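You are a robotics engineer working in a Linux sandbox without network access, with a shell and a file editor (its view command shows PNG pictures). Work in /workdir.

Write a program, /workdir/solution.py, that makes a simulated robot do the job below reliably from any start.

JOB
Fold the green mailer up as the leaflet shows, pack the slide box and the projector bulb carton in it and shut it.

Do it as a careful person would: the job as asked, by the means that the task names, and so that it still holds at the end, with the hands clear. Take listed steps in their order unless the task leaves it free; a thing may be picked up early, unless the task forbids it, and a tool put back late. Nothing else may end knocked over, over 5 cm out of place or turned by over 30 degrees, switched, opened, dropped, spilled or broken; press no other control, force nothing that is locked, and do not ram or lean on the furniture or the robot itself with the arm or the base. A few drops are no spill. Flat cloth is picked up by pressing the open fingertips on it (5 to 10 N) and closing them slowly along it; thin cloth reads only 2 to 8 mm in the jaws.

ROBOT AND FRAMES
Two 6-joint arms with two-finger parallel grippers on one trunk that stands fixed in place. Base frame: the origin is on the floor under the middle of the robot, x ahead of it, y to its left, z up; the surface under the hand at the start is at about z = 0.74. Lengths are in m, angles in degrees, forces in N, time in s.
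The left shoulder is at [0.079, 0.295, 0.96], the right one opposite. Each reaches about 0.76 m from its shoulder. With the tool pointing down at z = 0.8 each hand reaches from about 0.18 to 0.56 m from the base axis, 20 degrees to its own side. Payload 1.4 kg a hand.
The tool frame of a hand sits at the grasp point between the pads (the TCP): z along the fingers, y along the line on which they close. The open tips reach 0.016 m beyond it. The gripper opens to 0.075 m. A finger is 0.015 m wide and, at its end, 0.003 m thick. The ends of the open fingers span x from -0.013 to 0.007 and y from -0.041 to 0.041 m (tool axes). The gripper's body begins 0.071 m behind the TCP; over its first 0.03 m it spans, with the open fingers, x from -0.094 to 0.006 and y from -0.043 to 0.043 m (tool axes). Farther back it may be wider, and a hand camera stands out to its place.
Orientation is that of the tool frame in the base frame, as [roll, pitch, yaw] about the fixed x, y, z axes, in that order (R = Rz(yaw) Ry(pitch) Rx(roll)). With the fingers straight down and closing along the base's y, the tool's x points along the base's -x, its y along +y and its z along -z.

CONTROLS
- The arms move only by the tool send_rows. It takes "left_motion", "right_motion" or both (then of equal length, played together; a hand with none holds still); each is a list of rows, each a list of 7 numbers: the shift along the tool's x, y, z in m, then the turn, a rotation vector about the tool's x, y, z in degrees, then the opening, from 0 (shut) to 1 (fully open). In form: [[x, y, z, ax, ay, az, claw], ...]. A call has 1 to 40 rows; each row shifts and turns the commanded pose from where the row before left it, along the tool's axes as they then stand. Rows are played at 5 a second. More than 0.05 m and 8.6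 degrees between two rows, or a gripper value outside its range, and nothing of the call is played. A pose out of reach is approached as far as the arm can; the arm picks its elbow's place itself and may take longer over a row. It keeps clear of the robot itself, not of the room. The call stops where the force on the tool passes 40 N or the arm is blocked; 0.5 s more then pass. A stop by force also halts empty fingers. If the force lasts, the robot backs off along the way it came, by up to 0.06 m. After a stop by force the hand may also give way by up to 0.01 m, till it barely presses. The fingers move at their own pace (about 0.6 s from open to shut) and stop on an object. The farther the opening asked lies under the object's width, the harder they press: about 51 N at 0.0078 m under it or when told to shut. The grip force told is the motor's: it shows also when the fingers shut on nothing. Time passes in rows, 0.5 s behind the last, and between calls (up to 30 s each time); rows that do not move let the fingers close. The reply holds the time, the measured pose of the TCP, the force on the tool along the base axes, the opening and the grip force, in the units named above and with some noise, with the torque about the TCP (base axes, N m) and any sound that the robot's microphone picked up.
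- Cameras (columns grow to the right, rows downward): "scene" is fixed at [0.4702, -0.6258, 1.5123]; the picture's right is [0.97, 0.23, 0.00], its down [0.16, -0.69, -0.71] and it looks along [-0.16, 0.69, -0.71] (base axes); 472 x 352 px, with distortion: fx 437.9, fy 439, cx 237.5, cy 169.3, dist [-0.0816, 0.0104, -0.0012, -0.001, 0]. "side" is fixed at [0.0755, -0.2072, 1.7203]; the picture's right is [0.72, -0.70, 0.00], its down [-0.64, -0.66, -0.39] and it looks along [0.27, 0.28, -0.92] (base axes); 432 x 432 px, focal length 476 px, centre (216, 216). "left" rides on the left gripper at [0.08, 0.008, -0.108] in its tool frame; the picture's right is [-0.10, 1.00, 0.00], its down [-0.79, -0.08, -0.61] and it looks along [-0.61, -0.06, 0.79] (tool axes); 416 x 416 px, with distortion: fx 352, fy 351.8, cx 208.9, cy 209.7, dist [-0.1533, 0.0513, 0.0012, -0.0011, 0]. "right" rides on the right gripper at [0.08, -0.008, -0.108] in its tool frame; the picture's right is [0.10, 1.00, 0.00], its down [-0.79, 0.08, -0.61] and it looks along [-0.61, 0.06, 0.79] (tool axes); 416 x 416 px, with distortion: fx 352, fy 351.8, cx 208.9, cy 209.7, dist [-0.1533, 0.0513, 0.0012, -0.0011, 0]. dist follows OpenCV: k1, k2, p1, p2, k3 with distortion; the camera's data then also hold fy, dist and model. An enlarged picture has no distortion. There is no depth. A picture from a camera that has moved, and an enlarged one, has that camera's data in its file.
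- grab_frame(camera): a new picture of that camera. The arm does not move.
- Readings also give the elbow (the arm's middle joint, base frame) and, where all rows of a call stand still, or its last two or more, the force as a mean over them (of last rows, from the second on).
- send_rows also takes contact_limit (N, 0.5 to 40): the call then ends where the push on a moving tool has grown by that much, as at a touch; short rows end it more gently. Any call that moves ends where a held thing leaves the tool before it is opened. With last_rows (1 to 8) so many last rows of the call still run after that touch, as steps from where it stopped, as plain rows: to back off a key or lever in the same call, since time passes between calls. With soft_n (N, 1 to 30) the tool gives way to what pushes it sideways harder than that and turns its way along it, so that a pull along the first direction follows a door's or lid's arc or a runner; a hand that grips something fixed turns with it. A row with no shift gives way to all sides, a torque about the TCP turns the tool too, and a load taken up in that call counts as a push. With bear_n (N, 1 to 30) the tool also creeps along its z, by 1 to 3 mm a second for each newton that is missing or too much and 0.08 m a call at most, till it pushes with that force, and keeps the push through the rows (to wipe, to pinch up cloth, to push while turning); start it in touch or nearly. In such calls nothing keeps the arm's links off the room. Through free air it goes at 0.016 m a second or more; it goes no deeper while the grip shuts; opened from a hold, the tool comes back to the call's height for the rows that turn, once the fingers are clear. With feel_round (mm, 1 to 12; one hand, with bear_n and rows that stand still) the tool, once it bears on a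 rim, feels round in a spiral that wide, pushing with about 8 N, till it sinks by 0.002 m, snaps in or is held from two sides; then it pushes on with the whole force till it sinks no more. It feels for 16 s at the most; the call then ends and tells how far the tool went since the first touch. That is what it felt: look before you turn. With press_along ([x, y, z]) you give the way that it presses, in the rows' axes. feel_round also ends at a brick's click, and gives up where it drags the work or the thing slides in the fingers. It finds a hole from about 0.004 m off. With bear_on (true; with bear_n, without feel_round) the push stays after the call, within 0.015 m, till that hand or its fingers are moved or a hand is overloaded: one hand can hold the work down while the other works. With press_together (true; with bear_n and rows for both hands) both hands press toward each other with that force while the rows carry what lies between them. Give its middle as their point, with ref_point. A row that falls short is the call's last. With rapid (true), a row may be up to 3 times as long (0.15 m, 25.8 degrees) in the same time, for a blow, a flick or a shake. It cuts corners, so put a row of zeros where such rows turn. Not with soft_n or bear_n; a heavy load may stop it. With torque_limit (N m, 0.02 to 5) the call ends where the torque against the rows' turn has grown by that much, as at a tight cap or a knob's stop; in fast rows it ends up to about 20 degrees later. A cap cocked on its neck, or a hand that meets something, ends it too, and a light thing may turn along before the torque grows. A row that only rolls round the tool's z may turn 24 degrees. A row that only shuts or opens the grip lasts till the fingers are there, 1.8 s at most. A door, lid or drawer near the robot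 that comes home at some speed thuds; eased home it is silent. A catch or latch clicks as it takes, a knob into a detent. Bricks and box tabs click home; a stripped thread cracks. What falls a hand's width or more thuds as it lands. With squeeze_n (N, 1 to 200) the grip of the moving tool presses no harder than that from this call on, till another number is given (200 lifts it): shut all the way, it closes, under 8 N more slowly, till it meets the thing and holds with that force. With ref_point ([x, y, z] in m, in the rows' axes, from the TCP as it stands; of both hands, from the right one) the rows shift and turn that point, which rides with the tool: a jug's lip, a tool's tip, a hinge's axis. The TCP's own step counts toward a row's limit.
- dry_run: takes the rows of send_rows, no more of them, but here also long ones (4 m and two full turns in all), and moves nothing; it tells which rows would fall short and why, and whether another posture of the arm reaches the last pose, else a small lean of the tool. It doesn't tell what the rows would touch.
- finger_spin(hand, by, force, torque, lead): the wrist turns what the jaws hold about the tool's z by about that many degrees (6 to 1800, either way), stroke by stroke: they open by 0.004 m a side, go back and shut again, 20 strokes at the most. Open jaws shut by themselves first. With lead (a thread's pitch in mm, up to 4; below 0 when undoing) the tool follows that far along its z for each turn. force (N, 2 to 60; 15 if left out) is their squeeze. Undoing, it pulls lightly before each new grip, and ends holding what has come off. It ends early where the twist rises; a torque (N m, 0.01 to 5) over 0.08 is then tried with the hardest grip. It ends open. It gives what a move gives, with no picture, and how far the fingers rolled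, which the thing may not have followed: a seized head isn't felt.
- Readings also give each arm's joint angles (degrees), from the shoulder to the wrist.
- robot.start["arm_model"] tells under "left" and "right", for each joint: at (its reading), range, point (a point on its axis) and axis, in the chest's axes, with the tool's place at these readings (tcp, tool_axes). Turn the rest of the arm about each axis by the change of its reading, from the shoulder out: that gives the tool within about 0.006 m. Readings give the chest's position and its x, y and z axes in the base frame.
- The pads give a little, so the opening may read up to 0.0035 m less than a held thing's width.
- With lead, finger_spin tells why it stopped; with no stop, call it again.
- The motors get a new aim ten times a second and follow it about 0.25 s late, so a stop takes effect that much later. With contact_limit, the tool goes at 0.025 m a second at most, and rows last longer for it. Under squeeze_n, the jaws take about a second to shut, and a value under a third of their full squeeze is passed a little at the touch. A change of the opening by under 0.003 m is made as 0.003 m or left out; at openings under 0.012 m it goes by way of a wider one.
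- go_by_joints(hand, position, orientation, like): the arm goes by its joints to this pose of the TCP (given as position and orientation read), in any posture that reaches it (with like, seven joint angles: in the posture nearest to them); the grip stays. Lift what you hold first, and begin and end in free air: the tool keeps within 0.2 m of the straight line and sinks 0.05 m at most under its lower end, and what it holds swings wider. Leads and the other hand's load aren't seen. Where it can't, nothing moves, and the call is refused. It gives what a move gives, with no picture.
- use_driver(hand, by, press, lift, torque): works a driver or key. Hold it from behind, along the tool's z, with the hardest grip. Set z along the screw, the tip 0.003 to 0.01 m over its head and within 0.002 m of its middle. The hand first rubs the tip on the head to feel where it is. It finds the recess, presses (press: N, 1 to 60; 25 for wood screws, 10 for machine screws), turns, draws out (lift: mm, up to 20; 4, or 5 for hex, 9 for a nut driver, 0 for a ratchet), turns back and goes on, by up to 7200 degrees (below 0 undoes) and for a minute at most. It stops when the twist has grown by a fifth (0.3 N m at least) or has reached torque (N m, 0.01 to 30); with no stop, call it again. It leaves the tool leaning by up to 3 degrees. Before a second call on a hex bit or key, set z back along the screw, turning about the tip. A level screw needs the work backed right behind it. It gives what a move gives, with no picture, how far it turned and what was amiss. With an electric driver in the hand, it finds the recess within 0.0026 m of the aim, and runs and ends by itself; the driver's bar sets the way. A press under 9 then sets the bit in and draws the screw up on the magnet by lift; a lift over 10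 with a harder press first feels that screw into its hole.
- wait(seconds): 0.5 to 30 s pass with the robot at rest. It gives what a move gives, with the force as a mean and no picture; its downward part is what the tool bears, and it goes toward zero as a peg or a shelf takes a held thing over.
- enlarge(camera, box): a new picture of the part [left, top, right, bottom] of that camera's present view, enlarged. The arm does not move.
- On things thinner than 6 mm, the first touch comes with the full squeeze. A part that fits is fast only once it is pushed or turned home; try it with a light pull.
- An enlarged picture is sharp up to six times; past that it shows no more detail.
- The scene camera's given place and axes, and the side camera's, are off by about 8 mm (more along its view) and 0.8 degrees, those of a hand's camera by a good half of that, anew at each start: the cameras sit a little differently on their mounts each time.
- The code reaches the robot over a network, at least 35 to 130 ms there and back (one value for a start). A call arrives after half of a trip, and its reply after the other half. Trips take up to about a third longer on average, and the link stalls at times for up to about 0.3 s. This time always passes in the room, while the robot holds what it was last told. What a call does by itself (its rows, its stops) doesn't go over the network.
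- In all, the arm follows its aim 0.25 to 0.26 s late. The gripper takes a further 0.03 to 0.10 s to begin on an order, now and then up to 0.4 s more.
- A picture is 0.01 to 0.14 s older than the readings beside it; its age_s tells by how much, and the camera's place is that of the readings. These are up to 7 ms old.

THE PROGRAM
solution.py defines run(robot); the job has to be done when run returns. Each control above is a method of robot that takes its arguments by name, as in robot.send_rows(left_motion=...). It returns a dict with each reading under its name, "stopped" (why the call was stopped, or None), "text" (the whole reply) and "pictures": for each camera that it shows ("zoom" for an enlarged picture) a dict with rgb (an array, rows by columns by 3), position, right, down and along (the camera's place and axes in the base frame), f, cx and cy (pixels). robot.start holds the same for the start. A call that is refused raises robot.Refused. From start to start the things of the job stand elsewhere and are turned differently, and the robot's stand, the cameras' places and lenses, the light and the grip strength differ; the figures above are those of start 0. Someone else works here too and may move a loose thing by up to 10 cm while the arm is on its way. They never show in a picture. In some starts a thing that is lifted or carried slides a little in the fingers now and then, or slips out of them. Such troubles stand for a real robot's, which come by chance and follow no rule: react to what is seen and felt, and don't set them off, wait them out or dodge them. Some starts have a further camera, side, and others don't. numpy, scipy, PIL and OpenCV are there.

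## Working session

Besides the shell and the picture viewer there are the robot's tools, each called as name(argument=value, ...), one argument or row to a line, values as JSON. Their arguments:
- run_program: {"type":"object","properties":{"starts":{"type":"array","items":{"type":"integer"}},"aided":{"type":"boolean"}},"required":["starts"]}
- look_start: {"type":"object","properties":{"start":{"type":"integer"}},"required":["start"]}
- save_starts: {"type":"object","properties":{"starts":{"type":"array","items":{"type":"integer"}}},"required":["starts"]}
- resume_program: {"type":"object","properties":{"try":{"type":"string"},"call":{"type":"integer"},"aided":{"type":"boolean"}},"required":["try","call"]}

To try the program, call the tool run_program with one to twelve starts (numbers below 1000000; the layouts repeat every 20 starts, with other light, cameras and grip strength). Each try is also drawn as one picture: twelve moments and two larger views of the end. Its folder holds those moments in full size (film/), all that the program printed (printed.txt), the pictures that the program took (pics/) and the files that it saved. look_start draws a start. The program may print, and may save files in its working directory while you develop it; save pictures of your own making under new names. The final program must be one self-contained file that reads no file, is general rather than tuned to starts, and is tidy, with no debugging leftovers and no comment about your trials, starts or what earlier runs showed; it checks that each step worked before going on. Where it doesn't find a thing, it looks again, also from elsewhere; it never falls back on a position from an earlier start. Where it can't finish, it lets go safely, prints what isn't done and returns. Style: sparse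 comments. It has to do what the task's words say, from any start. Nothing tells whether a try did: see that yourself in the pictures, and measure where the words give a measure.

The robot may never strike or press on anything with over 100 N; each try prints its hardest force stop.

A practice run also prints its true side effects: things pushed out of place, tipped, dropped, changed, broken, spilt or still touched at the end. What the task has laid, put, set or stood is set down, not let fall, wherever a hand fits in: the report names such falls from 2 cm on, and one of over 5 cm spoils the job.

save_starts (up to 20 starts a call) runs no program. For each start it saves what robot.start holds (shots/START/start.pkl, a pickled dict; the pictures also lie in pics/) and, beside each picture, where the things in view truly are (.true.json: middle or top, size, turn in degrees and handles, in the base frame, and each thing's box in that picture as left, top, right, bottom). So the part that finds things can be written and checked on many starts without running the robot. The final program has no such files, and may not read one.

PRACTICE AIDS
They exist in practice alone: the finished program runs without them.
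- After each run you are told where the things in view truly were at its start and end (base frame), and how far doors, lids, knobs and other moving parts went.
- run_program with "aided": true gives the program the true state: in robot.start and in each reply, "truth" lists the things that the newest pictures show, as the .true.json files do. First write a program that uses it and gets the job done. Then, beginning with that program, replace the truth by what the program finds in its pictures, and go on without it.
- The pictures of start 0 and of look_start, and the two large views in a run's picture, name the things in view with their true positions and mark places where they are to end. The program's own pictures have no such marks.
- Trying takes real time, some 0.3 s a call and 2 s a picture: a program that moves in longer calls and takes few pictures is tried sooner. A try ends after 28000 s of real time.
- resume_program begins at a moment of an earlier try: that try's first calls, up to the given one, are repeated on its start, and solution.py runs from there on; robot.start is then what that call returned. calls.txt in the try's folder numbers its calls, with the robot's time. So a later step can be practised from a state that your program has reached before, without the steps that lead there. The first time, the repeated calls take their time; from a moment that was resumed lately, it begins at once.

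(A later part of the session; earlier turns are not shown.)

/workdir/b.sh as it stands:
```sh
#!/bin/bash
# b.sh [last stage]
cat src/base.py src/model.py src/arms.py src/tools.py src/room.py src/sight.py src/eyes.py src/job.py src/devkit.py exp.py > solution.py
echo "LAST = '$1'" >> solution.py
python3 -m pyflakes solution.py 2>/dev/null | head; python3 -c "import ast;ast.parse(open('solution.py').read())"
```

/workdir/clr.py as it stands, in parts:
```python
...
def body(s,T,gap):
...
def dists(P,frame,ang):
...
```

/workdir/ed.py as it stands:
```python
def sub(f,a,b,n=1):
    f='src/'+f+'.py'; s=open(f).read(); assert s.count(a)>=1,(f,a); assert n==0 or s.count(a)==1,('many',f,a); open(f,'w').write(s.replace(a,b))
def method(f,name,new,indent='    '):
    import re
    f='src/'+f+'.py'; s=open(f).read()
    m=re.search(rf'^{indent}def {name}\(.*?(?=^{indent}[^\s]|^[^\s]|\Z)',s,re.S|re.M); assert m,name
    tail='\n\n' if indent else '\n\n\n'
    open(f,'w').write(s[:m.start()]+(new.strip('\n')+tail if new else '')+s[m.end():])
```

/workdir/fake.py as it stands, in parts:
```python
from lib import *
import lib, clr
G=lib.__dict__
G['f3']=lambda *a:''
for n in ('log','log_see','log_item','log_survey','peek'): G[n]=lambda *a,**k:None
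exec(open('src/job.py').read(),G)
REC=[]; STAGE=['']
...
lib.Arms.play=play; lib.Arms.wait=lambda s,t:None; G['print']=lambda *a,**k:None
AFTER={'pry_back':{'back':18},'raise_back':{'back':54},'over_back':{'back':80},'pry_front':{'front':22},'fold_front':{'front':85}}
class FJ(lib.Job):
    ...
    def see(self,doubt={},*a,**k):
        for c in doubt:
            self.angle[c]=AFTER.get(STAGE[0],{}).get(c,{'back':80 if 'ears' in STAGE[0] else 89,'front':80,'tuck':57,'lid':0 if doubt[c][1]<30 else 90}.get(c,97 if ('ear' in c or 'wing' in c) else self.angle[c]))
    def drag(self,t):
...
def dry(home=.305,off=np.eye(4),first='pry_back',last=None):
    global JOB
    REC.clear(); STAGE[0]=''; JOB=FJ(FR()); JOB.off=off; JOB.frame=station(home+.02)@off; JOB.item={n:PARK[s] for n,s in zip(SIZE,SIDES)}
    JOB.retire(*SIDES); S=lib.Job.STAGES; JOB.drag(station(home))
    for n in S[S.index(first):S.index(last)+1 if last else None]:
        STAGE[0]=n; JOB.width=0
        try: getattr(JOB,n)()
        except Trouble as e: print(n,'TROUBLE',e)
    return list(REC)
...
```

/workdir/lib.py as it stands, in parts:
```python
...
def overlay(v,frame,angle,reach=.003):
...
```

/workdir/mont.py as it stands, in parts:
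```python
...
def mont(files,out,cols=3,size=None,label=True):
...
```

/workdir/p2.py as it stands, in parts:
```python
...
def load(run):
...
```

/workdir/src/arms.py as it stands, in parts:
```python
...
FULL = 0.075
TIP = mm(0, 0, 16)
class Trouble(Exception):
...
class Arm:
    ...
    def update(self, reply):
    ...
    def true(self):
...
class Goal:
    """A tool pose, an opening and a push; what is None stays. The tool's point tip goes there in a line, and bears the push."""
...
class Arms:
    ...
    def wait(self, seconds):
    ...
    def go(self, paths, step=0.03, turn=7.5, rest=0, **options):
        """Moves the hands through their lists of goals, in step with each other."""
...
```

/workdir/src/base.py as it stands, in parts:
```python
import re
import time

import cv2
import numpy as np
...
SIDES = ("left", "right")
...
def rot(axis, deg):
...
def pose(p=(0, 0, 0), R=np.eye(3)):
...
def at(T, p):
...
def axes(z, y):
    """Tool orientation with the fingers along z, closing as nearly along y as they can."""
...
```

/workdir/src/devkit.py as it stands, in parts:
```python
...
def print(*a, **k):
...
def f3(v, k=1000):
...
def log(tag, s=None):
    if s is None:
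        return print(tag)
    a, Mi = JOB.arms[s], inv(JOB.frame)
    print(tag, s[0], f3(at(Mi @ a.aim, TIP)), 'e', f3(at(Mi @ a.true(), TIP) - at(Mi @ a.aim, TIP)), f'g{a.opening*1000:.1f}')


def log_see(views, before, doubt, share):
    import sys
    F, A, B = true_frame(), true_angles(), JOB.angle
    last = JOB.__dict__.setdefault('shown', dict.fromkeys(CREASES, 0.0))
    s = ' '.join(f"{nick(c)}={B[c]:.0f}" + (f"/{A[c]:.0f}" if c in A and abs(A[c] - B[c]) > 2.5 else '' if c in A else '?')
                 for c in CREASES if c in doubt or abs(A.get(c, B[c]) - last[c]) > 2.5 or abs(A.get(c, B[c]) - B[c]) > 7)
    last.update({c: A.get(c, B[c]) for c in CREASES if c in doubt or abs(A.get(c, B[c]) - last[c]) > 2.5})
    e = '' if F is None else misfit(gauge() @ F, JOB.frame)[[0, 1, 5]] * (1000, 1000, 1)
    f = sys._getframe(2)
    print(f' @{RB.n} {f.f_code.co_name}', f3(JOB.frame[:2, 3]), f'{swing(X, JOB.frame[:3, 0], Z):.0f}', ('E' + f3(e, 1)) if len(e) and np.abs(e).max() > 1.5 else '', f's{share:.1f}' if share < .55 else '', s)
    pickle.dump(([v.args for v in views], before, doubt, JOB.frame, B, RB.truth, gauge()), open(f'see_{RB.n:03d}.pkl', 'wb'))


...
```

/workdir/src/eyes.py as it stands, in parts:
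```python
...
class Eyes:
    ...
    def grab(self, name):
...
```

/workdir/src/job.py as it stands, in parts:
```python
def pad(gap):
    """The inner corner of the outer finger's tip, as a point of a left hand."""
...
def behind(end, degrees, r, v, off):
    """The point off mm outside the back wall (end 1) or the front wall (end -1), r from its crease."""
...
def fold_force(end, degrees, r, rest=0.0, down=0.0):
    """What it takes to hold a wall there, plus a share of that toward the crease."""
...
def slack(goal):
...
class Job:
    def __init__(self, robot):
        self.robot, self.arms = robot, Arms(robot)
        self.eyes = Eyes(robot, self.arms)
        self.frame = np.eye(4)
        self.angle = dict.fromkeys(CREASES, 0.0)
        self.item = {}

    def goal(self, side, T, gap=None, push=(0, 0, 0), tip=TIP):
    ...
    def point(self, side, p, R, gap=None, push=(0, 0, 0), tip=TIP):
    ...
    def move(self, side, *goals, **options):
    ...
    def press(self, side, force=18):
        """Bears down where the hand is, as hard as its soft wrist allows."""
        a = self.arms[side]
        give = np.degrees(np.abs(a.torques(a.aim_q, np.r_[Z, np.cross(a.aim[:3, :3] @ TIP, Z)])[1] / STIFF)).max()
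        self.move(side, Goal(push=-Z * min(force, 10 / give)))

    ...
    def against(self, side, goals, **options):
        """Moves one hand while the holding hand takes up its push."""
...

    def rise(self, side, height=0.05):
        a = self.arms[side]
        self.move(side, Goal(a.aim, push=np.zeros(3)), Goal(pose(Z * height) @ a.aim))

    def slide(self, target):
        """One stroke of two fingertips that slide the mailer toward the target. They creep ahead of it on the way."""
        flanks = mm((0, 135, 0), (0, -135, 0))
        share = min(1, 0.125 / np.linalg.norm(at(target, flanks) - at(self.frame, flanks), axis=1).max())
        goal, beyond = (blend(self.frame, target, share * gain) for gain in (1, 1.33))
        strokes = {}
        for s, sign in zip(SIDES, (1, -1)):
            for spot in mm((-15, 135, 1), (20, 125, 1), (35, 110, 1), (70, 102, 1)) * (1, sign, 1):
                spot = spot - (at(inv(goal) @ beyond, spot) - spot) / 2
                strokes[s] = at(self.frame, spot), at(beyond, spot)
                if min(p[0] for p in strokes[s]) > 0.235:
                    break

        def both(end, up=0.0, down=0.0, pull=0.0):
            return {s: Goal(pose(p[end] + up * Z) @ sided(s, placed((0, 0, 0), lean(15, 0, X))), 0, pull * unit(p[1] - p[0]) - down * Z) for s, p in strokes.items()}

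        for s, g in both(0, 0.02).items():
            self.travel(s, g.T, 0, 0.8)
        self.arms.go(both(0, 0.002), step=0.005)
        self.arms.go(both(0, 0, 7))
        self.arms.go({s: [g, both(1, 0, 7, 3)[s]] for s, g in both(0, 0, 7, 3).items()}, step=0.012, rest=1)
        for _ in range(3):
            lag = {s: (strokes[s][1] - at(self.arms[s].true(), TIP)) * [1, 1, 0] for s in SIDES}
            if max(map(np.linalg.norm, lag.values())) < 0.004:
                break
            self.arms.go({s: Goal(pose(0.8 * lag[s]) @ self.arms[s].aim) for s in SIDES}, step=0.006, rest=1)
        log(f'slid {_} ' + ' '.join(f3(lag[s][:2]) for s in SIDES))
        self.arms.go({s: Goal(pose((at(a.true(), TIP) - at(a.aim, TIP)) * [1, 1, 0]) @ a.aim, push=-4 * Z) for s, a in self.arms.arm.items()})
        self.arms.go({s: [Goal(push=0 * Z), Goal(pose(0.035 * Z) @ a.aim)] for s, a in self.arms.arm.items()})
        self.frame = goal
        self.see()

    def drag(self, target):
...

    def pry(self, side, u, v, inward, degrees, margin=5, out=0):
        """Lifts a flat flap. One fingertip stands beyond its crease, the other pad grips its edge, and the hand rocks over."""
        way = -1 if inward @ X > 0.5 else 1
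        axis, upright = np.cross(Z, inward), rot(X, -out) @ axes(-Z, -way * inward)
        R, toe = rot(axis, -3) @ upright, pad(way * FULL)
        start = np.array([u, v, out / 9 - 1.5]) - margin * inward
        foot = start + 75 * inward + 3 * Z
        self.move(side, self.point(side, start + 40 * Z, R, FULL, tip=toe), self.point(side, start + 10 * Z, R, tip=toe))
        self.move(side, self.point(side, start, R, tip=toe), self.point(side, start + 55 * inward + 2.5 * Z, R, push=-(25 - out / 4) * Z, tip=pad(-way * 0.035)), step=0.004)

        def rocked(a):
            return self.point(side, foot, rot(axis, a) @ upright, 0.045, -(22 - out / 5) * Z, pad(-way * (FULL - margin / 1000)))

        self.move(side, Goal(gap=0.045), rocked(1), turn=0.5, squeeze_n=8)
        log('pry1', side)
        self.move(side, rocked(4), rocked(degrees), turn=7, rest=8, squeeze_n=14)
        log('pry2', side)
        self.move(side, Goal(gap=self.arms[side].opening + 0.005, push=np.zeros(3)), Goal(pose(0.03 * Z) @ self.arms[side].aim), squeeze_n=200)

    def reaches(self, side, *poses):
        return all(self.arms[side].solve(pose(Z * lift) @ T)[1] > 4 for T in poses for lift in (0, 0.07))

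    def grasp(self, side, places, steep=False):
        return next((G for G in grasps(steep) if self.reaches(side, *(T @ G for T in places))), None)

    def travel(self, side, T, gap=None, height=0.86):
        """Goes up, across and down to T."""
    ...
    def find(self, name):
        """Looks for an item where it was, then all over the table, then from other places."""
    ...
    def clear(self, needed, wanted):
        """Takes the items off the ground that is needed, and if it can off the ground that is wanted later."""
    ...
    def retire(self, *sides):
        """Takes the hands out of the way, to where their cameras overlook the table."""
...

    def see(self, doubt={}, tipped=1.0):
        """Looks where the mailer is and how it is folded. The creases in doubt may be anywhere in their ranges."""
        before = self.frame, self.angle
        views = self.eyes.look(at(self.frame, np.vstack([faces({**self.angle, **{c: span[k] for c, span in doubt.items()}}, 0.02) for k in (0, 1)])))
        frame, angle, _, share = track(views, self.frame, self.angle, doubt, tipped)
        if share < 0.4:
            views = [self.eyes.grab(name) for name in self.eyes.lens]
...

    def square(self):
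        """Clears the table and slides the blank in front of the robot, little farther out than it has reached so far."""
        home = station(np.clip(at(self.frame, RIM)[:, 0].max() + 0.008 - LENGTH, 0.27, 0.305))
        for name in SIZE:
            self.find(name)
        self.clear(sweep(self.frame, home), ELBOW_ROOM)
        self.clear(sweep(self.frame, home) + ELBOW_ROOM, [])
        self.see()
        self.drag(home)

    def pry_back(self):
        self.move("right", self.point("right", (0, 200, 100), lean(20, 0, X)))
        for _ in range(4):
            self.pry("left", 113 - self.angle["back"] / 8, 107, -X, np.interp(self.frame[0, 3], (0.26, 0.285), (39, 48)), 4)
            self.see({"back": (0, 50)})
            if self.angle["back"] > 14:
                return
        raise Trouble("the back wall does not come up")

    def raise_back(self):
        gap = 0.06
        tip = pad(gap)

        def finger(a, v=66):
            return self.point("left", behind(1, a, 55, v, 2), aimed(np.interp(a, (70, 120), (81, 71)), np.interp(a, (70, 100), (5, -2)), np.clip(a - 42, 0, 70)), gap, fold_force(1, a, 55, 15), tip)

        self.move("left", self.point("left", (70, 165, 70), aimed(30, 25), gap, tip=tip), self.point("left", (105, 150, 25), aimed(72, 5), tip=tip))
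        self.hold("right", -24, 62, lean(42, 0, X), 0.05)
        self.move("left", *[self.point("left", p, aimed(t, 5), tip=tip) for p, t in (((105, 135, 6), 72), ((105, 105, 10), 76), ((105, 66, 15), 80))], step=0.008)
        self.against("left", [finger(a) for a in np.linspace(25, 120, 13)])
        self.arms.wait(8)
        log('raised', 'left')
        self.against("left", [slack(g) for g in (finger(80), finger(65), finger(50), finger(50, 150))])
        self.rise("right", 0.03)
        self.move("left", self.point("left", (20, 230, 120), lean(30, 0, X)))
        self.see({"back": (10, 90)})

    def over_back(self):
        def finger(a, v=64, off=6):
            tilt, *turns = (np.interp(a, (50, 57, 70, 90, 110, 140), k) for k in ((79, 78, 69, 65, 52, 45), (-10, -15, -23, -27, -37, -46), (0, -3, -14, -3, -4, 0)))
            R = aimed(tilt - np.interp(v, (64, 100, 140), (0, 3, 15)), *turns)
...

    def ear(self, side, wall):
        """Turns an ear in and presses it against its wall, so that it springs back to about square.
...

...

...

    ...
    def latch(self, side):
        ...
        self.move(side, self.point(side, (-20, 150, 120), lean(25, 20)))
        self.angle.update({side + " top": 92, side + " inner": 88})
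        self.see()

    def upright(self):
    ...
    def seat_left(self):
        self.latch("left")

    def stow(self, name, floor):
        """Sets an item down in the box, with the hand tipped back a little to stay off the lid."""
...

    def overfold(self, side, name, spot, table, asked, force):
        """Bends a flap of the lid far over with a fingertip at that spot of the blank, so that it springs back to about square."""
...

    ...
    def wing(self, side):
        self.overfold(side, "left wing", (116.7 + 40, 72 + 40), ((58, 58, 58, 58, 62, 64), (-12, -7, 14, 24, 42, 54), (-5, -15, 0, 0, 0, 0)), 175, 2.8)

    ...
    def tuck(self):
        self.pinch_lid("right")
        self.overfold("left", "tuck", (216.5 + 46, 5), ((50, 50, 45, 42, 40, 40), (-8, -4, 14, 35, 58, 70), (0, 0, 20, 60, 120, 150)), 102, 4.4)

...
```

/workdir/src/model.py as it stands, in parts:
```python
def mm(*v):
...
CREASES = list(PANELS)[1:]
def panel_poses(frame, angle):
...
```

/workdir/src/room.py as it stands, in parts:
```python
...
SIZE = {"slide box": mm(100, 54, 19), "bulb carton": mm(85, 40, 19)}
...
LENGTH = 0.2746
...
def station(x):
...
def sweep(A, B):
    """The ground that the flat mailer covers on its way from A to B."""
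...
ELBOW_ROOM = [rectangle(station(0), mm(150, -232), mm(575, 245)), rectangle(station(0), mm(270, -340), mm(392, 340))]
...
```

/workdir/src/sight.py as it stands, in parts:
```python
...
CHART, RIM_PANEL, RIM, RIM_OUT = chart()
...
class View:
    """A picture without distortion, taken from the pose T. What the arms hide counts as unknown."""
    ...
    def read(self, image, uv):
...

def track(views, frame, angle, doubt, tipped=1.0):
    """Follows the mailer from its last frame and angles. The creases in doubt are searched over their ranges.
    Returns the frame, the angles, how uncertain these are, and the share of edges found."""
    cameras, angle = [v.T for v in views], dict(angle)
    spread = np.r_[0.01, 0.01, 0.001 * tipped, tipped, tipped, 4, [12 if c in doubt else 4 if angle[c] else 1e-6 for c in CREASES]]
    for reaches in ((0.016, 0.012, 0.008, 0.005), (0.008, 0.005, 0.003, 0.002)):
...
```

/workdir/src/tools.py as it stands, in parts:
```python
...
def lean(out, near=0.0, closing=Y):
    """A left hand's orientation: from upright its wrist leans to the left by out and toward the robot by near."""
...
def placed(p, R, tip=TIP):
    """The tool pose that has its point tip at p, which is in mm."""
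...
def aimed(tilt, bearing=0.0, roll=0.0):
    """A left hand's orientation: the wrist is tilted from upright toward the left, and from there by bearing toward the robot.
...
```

```bash
cd /workdir && sed -n '/== raise_back/,/== over_back/p' runs/120_start18/log.txt | cut -c1-100; cat > q3.py <<'E'
from lib import *
import clr, itertools
def ear_pinch(a,beta,v,r,flip,g=0):
    T=panel_poses(np.eye(4),{'back':a,'left back ear':g})['left back ear']
    b=np.radians(beta); z=-np.array([np.sin(b),np.cos(b),0])
    return T@placed((51.7+r,v,0),axes(z,flip*Z))
res=[]
for flip,beta,(v,r),x0 in itertools.product((1,-1),(35,45,55,65,75),((100,25),(110,25),(116,22),(104,35)),(.30,.33,.36,.40)):
    sp=[];cl=[];why=[]
    for a,g in ((42,0),(52,0),(70,0),(90,0),(120,0),(135,-7),(145,-20)):
        T=station(x0)@ear_pinch(a,beta,v,r,flip,g); P,q,m=clr.body('left',T,.003)
        D=clr.dists(P,station(x0),{'back':a,'left back ear':g})
        D={k:d for k,d in D.items() if not(k[0] in('tip','finger') and k[1]=='left back ear')}
        k=min(D,key=D.get); sp.append(round(m)); cl.append(round(D[k])); why.append(k)
    res.append((min(min(sp[1:]),10)+min(min(cl[1:]),8),flip,beta,v,r,x0,sp,cl,why[1+np.argmin(cl[1:])]))
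res.sort(key=lambda x:-x[0])
for r in res[:14]: print(*r)
print()
for r in [r for r in res if r[1]!=res[0][1]][:5]: print(*r)
E
python3 q3.py
```

```text
== raise_back 136 t=193
 @143 over_back [298 1] 4   
in l [90 64 37] e [0 -1 0] g0.0
half l [40 64 51] e [4 5 -14] g0.0
 @148 fold [286 -1] 8   fr=5? ba=77 tu=3? Lfrea=3? Lou=8/0 Rou=3 Rto=-1/3
fold 156 l [7 64 27] e [24 7 -24] g0.0
  rescan
 @156 fold [267 1] 15   fr=0? ba=80 Lfrea=0? Rou=1 Rto=-2
 @162 fold [261 1] 17 E[3 -2 0]  ba=57 tu=2
half l [40 64 51] e [-5 4 -5] g0.0
 @167 fold [259 2] 17   ba=116
fold 166 l [3 64 18] e [13 2 11] g0.0
 @171 fold [259 2] 17   ba=143 li=-5 Lbaea=-12 Lin=-3? Rbaea=-10
 @177 fold [261 2] 17 E[3 -1 0]  ba=86 li=-0
== over_back 180 t=263
18 1 55 104 35 0.3 [6, 20, 17, 15, 14, 11, 11] [-3, 8, 17, 17, 17, 13, 13] ('rail', 'table')
18 1 55 104 35 0.33 [-3, 14, 18, 16, 15, 18, 18] [-3, 8, 17, 17, 17, 13, 18] ('rail', 'table')
18 1 65 116 22 0.33 [-7, 10, 17, 15, 14, 16, 16] [3, 8, 8, 8, 8, 9, 9] ('cam', 'tuck')
17 1 65 116 22 0.3 [2, 17, 16, 14, 12, 10, 9] [3, 8, 8, 8, 8, 9, 9] ('cam', 'tuck')
13 1 55 104 35 0.36 [-16, 5, 19, 17, 17, 25, 24] [-3, 8, 17, 17, 17, 13, 18] ('rail', 'table')
13 1 65 110 25 0.33 [-8, 10, 16, 14, 13, 16, 15] [3, 3, 3, 3, 3, 3, 4] ('cam', 'tuck')
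12 1 65 110 25 0.3 [2, 17, 15, 13, 11, 10, 9] [3, 3, 3, 3, 3, 3, 4] ('cam', 'tuck')
10 1 55 100 25 0.3 [9, 19, 16, 14, 13, 13, 13] [-9, 0, 13, 14, 8, 6, 14] ('rail', 'table')
10 1 55 100 25 0.33 [0, 16, 17, 15, 15, 20, 20] [-9, 0, 13, 14, 8, 6, 14] ('rail', 'table')
10 1 55 110 25 0.3 [8, 21, 18, 16, 15, 13, 13] [-9, 0, 13, 20, 8, 7, 18] ('rail', 'table')
10 1 55 110 25 0.33 [0, 16, 19, 17, 17, 20, 20] [-9, 0, 13, 20, 8, 7, 18] ('rail', 'table')
9 1 65 116 22 0.36 [-27, 1, 18, 16, 15, 23, 22] [3, 8, 8, 8, 8, 9, 9] ('cam', 'tuck')
8 1 55 100 25 0.36 [-11, 8, 18, 16, 16, 25, 27] [-9, 0, 13, 14, 8, 6, 14] ('rail', 'table')
8 1 55 110 25 0.36 [-11, 8, 20, 18, 18, 26, 26] [-9, 0, 13, 20, 8, 7, 18] ('rail', 'table')

1 -1 35 116 22 0.3 [11, 27, 31, 35, 15, 10, 11] [-6, -2, -2, -2, -2, -6, -9] ('finger', 'left wing')
1 -1 35 116 22 0.33 [2, 20, 31, 34, 21, 17, 16] [-6, -2, -2, -2, -2, -6, -9] ('finger', 'left wing')
1 -1 35 116 22 0.36 [-11, 11, 31, 34, 29, 24, 14] [-6, -2, -2, -2, -2, -6, -9] ('finger', 'left wing')
-1 -1 35 100 25 0.3 [13, 27, 31, 36, 15, 11, 11] [-8, -8, -8, -8, -8, -6, -11] ('finger', 'left wing')
-1 -1 35 100 25 0.33 [4, 22, 31, 35, 22, 17, 17] [-8, -8, -8, -8, -8, -6, -11] ('finger', 'left wing')
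```

```bash
cd /workdir && tail -8 runs/120_start2/calls.txt | cut -c1-200; ls runs/120_start2/film runs/120_start6/film | tr '\n' ' '; grep -h "wing\|over r\|over l" runs/120_start18/log.txt | cut -c1-120; sed -n '/== wing2/,$p' runs/120_start18/log.txt | cut -c1-130; ls runs/120_start4/see_5*
```

```text
99 116.2 s send_rows
100 120.0 s send_rows
101 121.5 s send_rows
102 122.6 s send_rows
103 126.0 s send_rows
104 127.2 s send_rows
105 127.3 s enlarge
106 127.4 s enlarge
runs/120_start2/film: 00_0s.png 01_9s.png 02_16s.png 03_29s.png 04_42s.png 05_56s.png 06_62s.png 07_78s.png 08_91s.png 09_107s.png 10_116s.png 11_127s.png  runs/120_start6/film: 00_0s.png 01_16s.png 02_33s.png 03_50s.png 04_66s.png 05_84s.png 06_95s.png 07_115s.png 08_140s.png 09_165s.png 10_202s.png 11_234s.png over l [7 5 161] e [2 2 -2] g0.0
~2 ~1 over l [44 33 105] e [-2 -1 1] g0.0
== wing1 528 t=758
~2 ~3 ~1 ~1 over r [44 -33 105] e [5 -1 5] g0.0
== wing2 552 t=793
== wing2 552 t=793
 @559 shut [357 -1] 0   li=2 tu=104 Lfrea=96? Lto=100/92 Rfrea=100/90 Rbaea=96/89 Rto=97/89
lid (15, 108) l [17 8 147] e [-2 -3 -1] g31.8
lid (30, 112) l [0 8 128] e [1 -4 3] g35.7
lid (45, 114) l [-10 8 106] e [-2 -2 -3] g44.8
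lid (52, 114) l [-12 8 97] e [-3 -1 -5] g46.1
lid (59, 114) l [-15 8 88] e [-4 -0 -4] g49.5
lid (67, 114) l [-17 8 78] e [-4 -0 -5] g49.3
 @569 shut [359 -0] -0   li=76 tu=118/106 Lfrea=96/90 Lbaea=96? Lto=100/92 Rfrea=100/90 Rbaea=96? Rto=97/88
== shut 570 t=816
  rescan
 @578 shut2 [332 5] 1   li=75 tu=92/100 Lbaea=96/90 Lto=100/92 Rfrea=101? Rto=98/88
lid l [-50 8 66] e [2 2 -0] g74.9
 @584 shut2 [307 10] 6   li=90 tu=92/88 Lbaea=96? Lto=100/92 Rfrea=101/90 Rto=98/88
== shut2 585 t=829
runs/120_start4/see_501.pkl
runs/120_start4/see_509.pkl
runs/120_start4/see_518.pkl
runs/120_start4/see_526.pkl
runs/120_start4/see_532.pkl
runs/120_start4/see_542.pkl
runs/120_start4/see_550.pkl
runs/120_start4/see_558.pkl
runs/120_start4/see_563.pkl
```

```bash
cd /workdir && cat > sv.py <<'E'
from lib import *
# sv.py [-p] see pkl ... : the views of these looks, with the estimate drawn in
ims=[]; plain='-p' in sys.argv
for f in [a for a in sys.argv[1:] if a.endswith('pkl')]:
    A,before,doubt,frame,angle,truth,G=pickle.load(open(f,'rb'))
    for a in A:
        v=View(*a); only=[x for x in sys.argv[1:] if x in('left','right','scene','side')]
        if only and v.name not in only: continue
        im=cv2.resize(v.rgb[:,:,::-1].clip(0,255).astype(np.uint8),None,fx=2,fy=2) if plain else overlay(v,frame,angle)
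        cv2.putText(im,f[-7:-4]+v.name,(5,30),0,1,(0,255,255),2); ims.append(im)
mont(ims,'v/a.png',min(4,len(ims)) if len(ims)>4 else min(len(ims),2) if len(ims)==4 else len(ims),380 if len(ims)>4 else 500)
E
python3 sv.py -p runs/120_start4/see_518.pkl runs/120_start4/see_526.pkl
```

```text
(no output)
```

View /workdir/v/a.png

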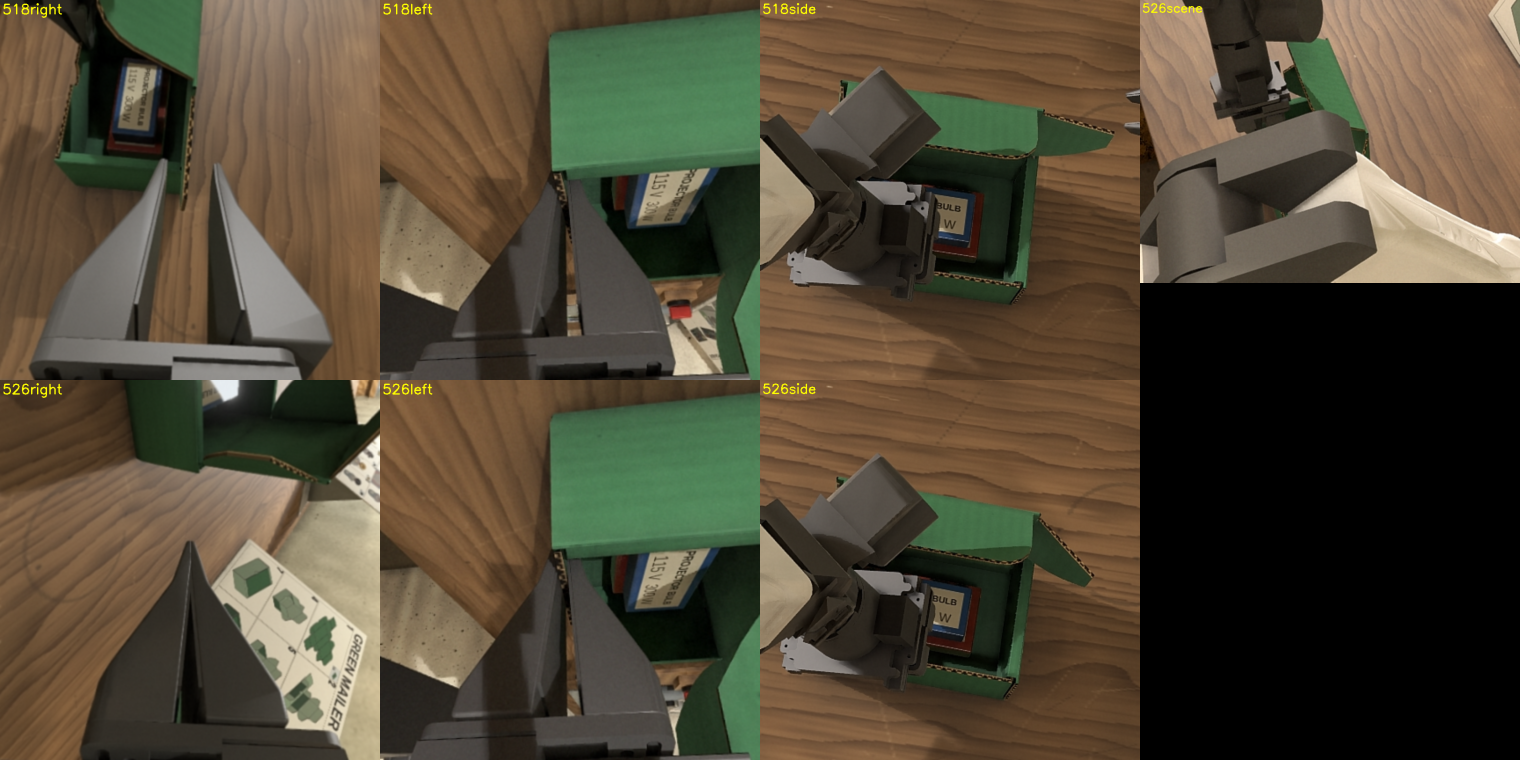

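```bash
cd /workdir && cp src/job.py src/job_old3.py && python3 - <<'E'
from ed import *
sub('base','import time\n','import time\nfrom contextlib import suppress\n')
sub('job','''        self.item = {}
''','''        self.item, self.locked = {}, {}
''')
method('job','hold','''
    def hold(self, side, u, v, R, gap=0.06, force=18):
        self.unload(side)
        self.move(side, self.point(side, (u, v, 45), R, gap), self.point(side, (u, v, 14), R), step=0.025)
        self.move(side, self.point(side, (u, v, 2), R), step=0.004)
        self.press(side, force)
        self.held = (side, self.arms[side].true(), self.frame, self.arms[side].push[:3])
''')
method('job','carried','')
method('job','fold','')
method('job','rise','''
    def rise(self, side, height=0.05):
        a = self.arms[side]
        self.move(side, Goal(a.aim, push=np.zeros(3)), Goal(pose(Z * height) @ a.aim))

    def unload(self, side):
        if self.arms[side].push.any():
            self.rise(side, 0.035)

    def withdraw(self):
        """Lets go of whatever the hands hold, and draws them back along their fingers."""
        for s, a in self.arms.arm.items():
            with suppress(Trouble):
                self.move(s, Goal(gap=a.opening + 0.008, push=0 * Z), rest=3, squeeze_n=200)
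            with suppress(Trouble):
                self.move(s, Goal(a.aim @ pose(-0.09 * Z)), step=0.015)
            with suppress(Trouble):
                self.retire(s)

    def insist(self, crease, least, step, tries=4):
        """Repeats a step till the crease is seen to stay folded that far."""
        for attempt in range(tries + 1):
            if self.angle[crease] > least:
                return
            if attempt == tries:
                raise Trouble(f"the {crease} does not stay folded")
            try:
                step(attempt)
            except Trouble as trouble:
                log(f'RETRY {trouble}')
                self.withdraw()
                self.see({crease: (0, 130)})
''')
sub('job','''        a = self.arms[side]
        way = [pose(Z''','''        self.unload(side)
        a = self.arms[side]
        way = [pose(Z''')
s=open('src/job.py').read()
a=s.index("        self.arms.go({s: [g, both(1, 0, 7, 3)[s]]"); b=s.index("        self.arms.go({s: Goal(pose((at(a.true(), TIP)")
s=s[:a]+'''        with suppress(Trouble):
            self.arms.go({s: [g, both(1, 0, 7, 3)[s]] for s, g in both(0, 0, 7, 3).items()}, step=0.012, rest=1)
            for _ in range(3):
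                lag = {s: (strokes[s][1] - at(self.arms[s].true(), TIP)) * [1, 1, 0] for s in SIDES}
                log('lag ' + ' '.join(f3(lag[s][:2]) + f3(self.arms[s].force, 1) for s in SIDES))
                if max(map(np.linalg.norm, lag.values())) < 0.005:
                    break
                self.arms.go({s: Goal(pose(np.clip(0.8 * lag[s], -0.012, 0.012)) @ self.arms[s].aim) for s in SIDES}, step=0.006, rest=1)
'''+s[b:]
a=s.index("        self.move(side, self.point(side, start, R, tip=toe), self.point(side, start + 55"); b=s.index("    def reaches(")
s=s[:a]+'''
        def rocked(a):
            return self.point(side, foot, rot(axis, a) @ upright, 0.045, -21 * Z, pad(-way * (FULL - margin / 1000)))

        with suppress(Trouble):
            self.move(side, self.point(side, start, R, tip=toe), self.point(side, start + 55 * inward + 2.5 * Z, R, push=-24 * Z, tip=pad(-way * 0.035)), step=0.004)
            log_shot(side, way > 0)
            self.move(side, Goal(gap=0.045), rocked(1), turn=0.5, squeeze_n=8)
            log('pry1', side)
            self.move(side, rocked(4), rocked(degrees), turn=7, rest=8, squeeze_n=14)
            log('pry2', side)
            log_shot(side, way > 0)
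        self.move(side, Goal(gap=self.arms[side].opening + 0.005, push=np.zeros(3)), Goal(pose(0.03 * Z) @ self.arms[side].aim), squeeze_n=200)

'''+s[b:]
s=s.replace("degrees, margin=5, out=0):","degrees, margin=4):").replace("rot(X, -out) @ axes(-Z, -way * inward)","axes(-Z, -way * inward)").replace("out / 9 - 1.5","-1.5")
a=s.index("    def square(self)"); b=s.index("    def ear(self")
s=s[:a]+'''    def square(self):
        """Clears the table and slides the blank in front of the robot, little farther out than it has reached so far."""
        home = station(np.clip(at(self.frame, RIM)[:, 0].max() + 0.008 - LENGTH, 0.27, 0.305))
        for name in SIZE:
            self.find(name)
        self.clear(sweep(self.frame, home), ELBOW_ROOM)
        self.see()
        self.drag(home)
        self.clear(ELBOW_ROOM, [])

    def pry_back(self):
        def step(attempt):
            if not self.arms["right"].push.any():
                self.hold("right", 10, 150, lean(15, 0, X), 0, 6)
                self.see()
            self.pry("left", 113 - self.angle["back"] / 8, 107 + (0, 0, 3, -3, 5)[attempt], -X, np.interp(self.frame[0, 3], (0.26, 0.285), (39, 48)))
            self.see({"back": (0, 50)})

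        self.insist("back", 12.5, step, 5)
        if self.frame[0, 3] < 0.29:
            self.drag(station(0.3))
            self.insist("back", 12.5, step, 5)

    def raise_back(self):
        gap = 0.06
        tip = pad(gap)

        def finger(a, v=66):
            R = aimed(np.interp(a, (70, 120), (81, 71)), np.interp(a, (70, 100), (5, -2)), np.clip(a - 42, 0, 70))
            return self.point("left", behind(1, a, 55, v, 2), R, gap, fold_force(1, a, 55, 15), tip)

        def step(attempt):
            self.move("left", self.point("left", (70, 165, 70), aimed(30, 25), gap, tip=tip), self.point("left", (105, 150, 25), aimed(72, 5), tip=tip))
            self.hold("right", -24, 62, lean(42, 0, X), 0.05)
            self.move("left", *[self.point("left", p, aimed(t, 5), tip=tip) for p, t in (((105, 135, 6), 72), ((105, 105, 10), 76), ((105, 66, 15), 80))], step=0.008)
            self.against("left", [finger(a) for a in np.linspace(25, 120, 13)])
            self.arms.wait(8)
            log('raised', 'left')
            self.against("left", [slack(g) for g in (finger(80), finger(65), finger(50), finger(50, 150))])
            self.rise("right", 0.03)
            self.move("left", self.point("left", (60, 200, 120), aimed(45, -20)))
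            self.see({"back": (10, 90)})

        self.insist("back", 44, step)

    def over_back(self):
        """Pinches an ear, whose crease passes the turn on to the wall, and bends the wall as far over as it goes."""
        def grip(a, away=0, gap=None, down=0.0):
            T = panel_poses(np.eye(4), {"back": a, "left back ear": np.interp(a, (50, 110, 127, 160), (9, 0, 0, -30))})["left back ear"]
            R = T[:3, :3] @ axes(rot(Z, -57) @ -Y, Z)
            return self.point("left", 1000 * at(T, mm(85, 106, 0)) - away * R[:, 2], R, gap, (0, 0, -down))

        def step(attempt):
            self.hold("right", -10, 155, lean(42, 0, X), 0.07)
            self.see()
            first, asked = self.angle["back"], 146
            self.move("left", grip(first, 75, 0.028), grip(first, 35), grip(first), step=0.02)
            self.move("left", Goal(gap=0), rest=6, squeeze_n=50)
            log('pinched', 'left')
            self.move("left", *[grip(a, down=np.interp(a, (55, 110), (2.5, 6))) for a in np.linspace(first, asked, 16)], rest=2)
            for _ in range(3):
                log(f'over {asked:.0f}', 'left')
                self.see({"back": (100, 150)})
                if self.angle["back"] > 141:
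                    break
                asked += min(7, 145 - self.angle["back"])
                self.move("left", grip(asked, down=7), turn=3, rest=2)
            self.arms.wait(12)
            self.move("left", *[grip(a, down=np.interp(a, (90, 130), (0.5, 5))) for a in np.linspace(asked, 86, 10)])
            self.move("left", Goal(gap=0.028, push=0 * Z), rest=3, squeeze_n=200)
            self.move("left", grip(84, 60), self.point("left", (0, 230, 130), lean(25, 0, X)))
            self.rise("right", 0.06)
            self.see({"back": (20, 100)})

        self.insist("back", 77, step, 3)

    def shift(self):
        self.drag(station(0.4))
        self.move("right", self.point("right", (-10, 170, 80), lean(40, 0, X)))

    def pry_front(self):
        def step(attempt):
            self.pry("left", -116.3 + self.angle["front"] / 8, 66, X, 29)
            self.see({"front": (0, 50)})

        self.insist("front", 15, step, 5)

    def fold_front(self):
        """A fingertip bends the front wall as far over as it goes. It pushes near the holding hand, so as not to turn the mailer."""
        def finger(a):
            flank = np.radians(max(a, 76))
            p = behind(-1, a, 64.6, -70, 5) + 12 * np.array([np.cos(flank), 0, -np.sin(flank)])
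            force = fold_force(-1, a, 55, 10, np.interp(a, (10, 50, 80), (1.5, 0.7, 0.3)))
            near = np.interp(self.frame[0, 3], (0.38, 0.405), (21, 29))
            return self.point("left", np.maximum(p, (-200, -100, 4)), lean(35, np.interp(a, (50, 150), (near, 20)), X), 0, force)

        def step(attempt):
            self.hold("right", -10, 150, lean(42, 0, X), 0.07)
            first, asked = self.angle["front"], 156 + 6 * attempt
            self.travel("left", pose(-0.012 * X) @ finger(first).T, 0, 0.83)
            self.against("left", [finger(a) for a in np.linspace(first, asked, 2 + int((asked - first) / 7))])
            log('fold', 'left')
            self.arms.wait(14)
            self.against("left", [slack(finger(a)) for a in np.linspace(asked, 65, 5)[1:]])
            self.see({"front": (20, 100)})
            self.rise("left", 0.06)

        self.insist("front", 77, step, 3)

'''+s[b:]
open('src/job.py','w').write(s)
# locked creases
sub('sight','def track(views, frame, angle, doubt, tipped=1.0):','def track(views, frame, angle, doubt, locked):')
sub('sight','''cameras, angle = [v.T for v in views], dict(angle)''','''cameras, angle = [v.T for v in views], {**angle, **locked}''')
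sub('sight','np.r_[0.01, 0.01, 0.001 * tipped, tipped, tipped, 4, [12 if c in doubt else 4 if angle[c] else 1e-6 for c in CREASES]]','np.r_[0.01, 0.01, 0.001, 1, 1, 4, [12 if c in doubt else 4 if angle[c] and c not in locked else 1e-6 for c in CREASES]]')
sub('job','def see(self, doubt={}, tipped=1.0):','def see(self, doubt={}):')
sub('job','doubt, tipped)','doubt, self.locked)',0)
sub('job','''        self.angle.update({side + " top": 92, side + " inner": 88})
        self.see()
''','''        self.locked.update({f"{side} {part}": 90.0 for part in ("front ear", "back ear", "outer", "top", "inner")})
        self.see()
''')
sub('job','''        self.latch("left")
''','''        self.latch("left")
        self.locked.update(front=89.5, back=90.0)
''')
method('job','overfold','''
    def overfold(self, side, name, spot, table, asked, force, least):
        """Bends a flap of the lid far over with a fingertip at that spot of the blank, so that it springs back to about square."""
        crease = name.replace("left", side)

        def finger(a, shift=(0, 0, 0)):
            T = panel_poses(np.eye(4), {"back": 89.5, name: a})[name]
            R = aimed(*(np.interp(a, (0, 30, 90, 120, 150, 170), k) for k in table))
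            return self.point(side, 1000 * at(T, mm(*spot, -5)) + shift, R, 0, np.interp(a, (-10, 10), (0, force)) * T[:3, 2])

        for _ in range(3):
            self.move(side, finger(-15, (-50, 150, 30)), finger(-15, (0, 100, 20)), finger(-15))
            for part in np.array_split(np.linspace(-10, asked, asked // 9), 4):
                self.against(side, [finger(a) for a in part])
                log(f'over {part[-1]:.0f}', side)
            self.arms.wait(2)
            self.against(side, [slack(finger(a)) for a in np.linspace(asked, 0.4 * asked, 11)[1:]] + [slack(finger(0.37 * asked, (-10, 110, 30)))])
            self.see({crease: (0, 130)})
            if self.angle[crease] > least:
                return
        raise Trouble(f"the {crease} does not stay folded")
''')
sub('job','175, 2.8)','175, 2.8, 85)')
sub('job','102, 4.4)','102, 4.4, 45)')
sub('devkit',"""f'g{a.opening*1000:.1f}')""","""f'g{a.opening*1000:.1f}', f3(a.force, 1) if np.linalg.norm(a.force) > 22 else '')""")
sub('devkit',"def log_see(","""def log_shot(s, on=True):
    if on:
        v = JOB.eyes.grab(s)
        cv2.imwrite(f'shot_{RB.n:03d}.png', v.rgb[:, :, ::-1])


def log_see(""")
s=open('fake.py').read().replace("'log_see',","'log_see','log_shot',").replace("'over_back':{'back':80}","'over_back':{'back':80}").replace("            self.angle[c]=AFTER","            self.angle[c]=144 if doubt[c][0]>=100 else AFTER")
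s=s.replace("JOB.retire(*SIDES); S=","JOB.retire(*SIDES); G['log']=lambda t,*a:builtins.print(t) if 'RETRY' in t else 0; S=").replace("import lib, clr","import lib, clr, builtins").replace("print(n,'TROUBLE',e)","builtins.print(n,'TROUBLE',e)")
open('fake.py','w').write(s)
E
python3 fake.py | head -9; ./b.sh
```

```text
RETRY the left hand cannot reach [0.34 0.16 0.84] ([  5.   7. 150.   3.  57. 133.])
shift TROUBLE the left hand cannot reach [0.34 0.22 0.92] ([ -7. -14. 146.  31.  58. 136.])
RETRY the left hand cannot reach [0.34 0.21 0.91] ([ -4. -15. 149.  26.  59. 140.])
RETRY the left hand cannot reach [0.33 0.26 0.99] ([-18. -22. 133.  57.  57. 131.])
left_ears TROUBLE the left hand cannot reach [0.32 0.32 1.05] ([-28. -33. 126.  63.  62. 136.])
right_ears TROUBLE the right hand cannot reach [ 0.28 -0.42  1.12] ([ -16.  -17.   88.   91.   94. -107.])
upright TROUBLE the left hand cannot reach [0.32 0.33 1.1 ] ([-32. -27. 112.  73.  60. 124.])
rolled TROUBLE the left hand cannot reach [0.32 0.33 1.12] ([-32. -26. 108.  76.  60. 124.])
1531
```

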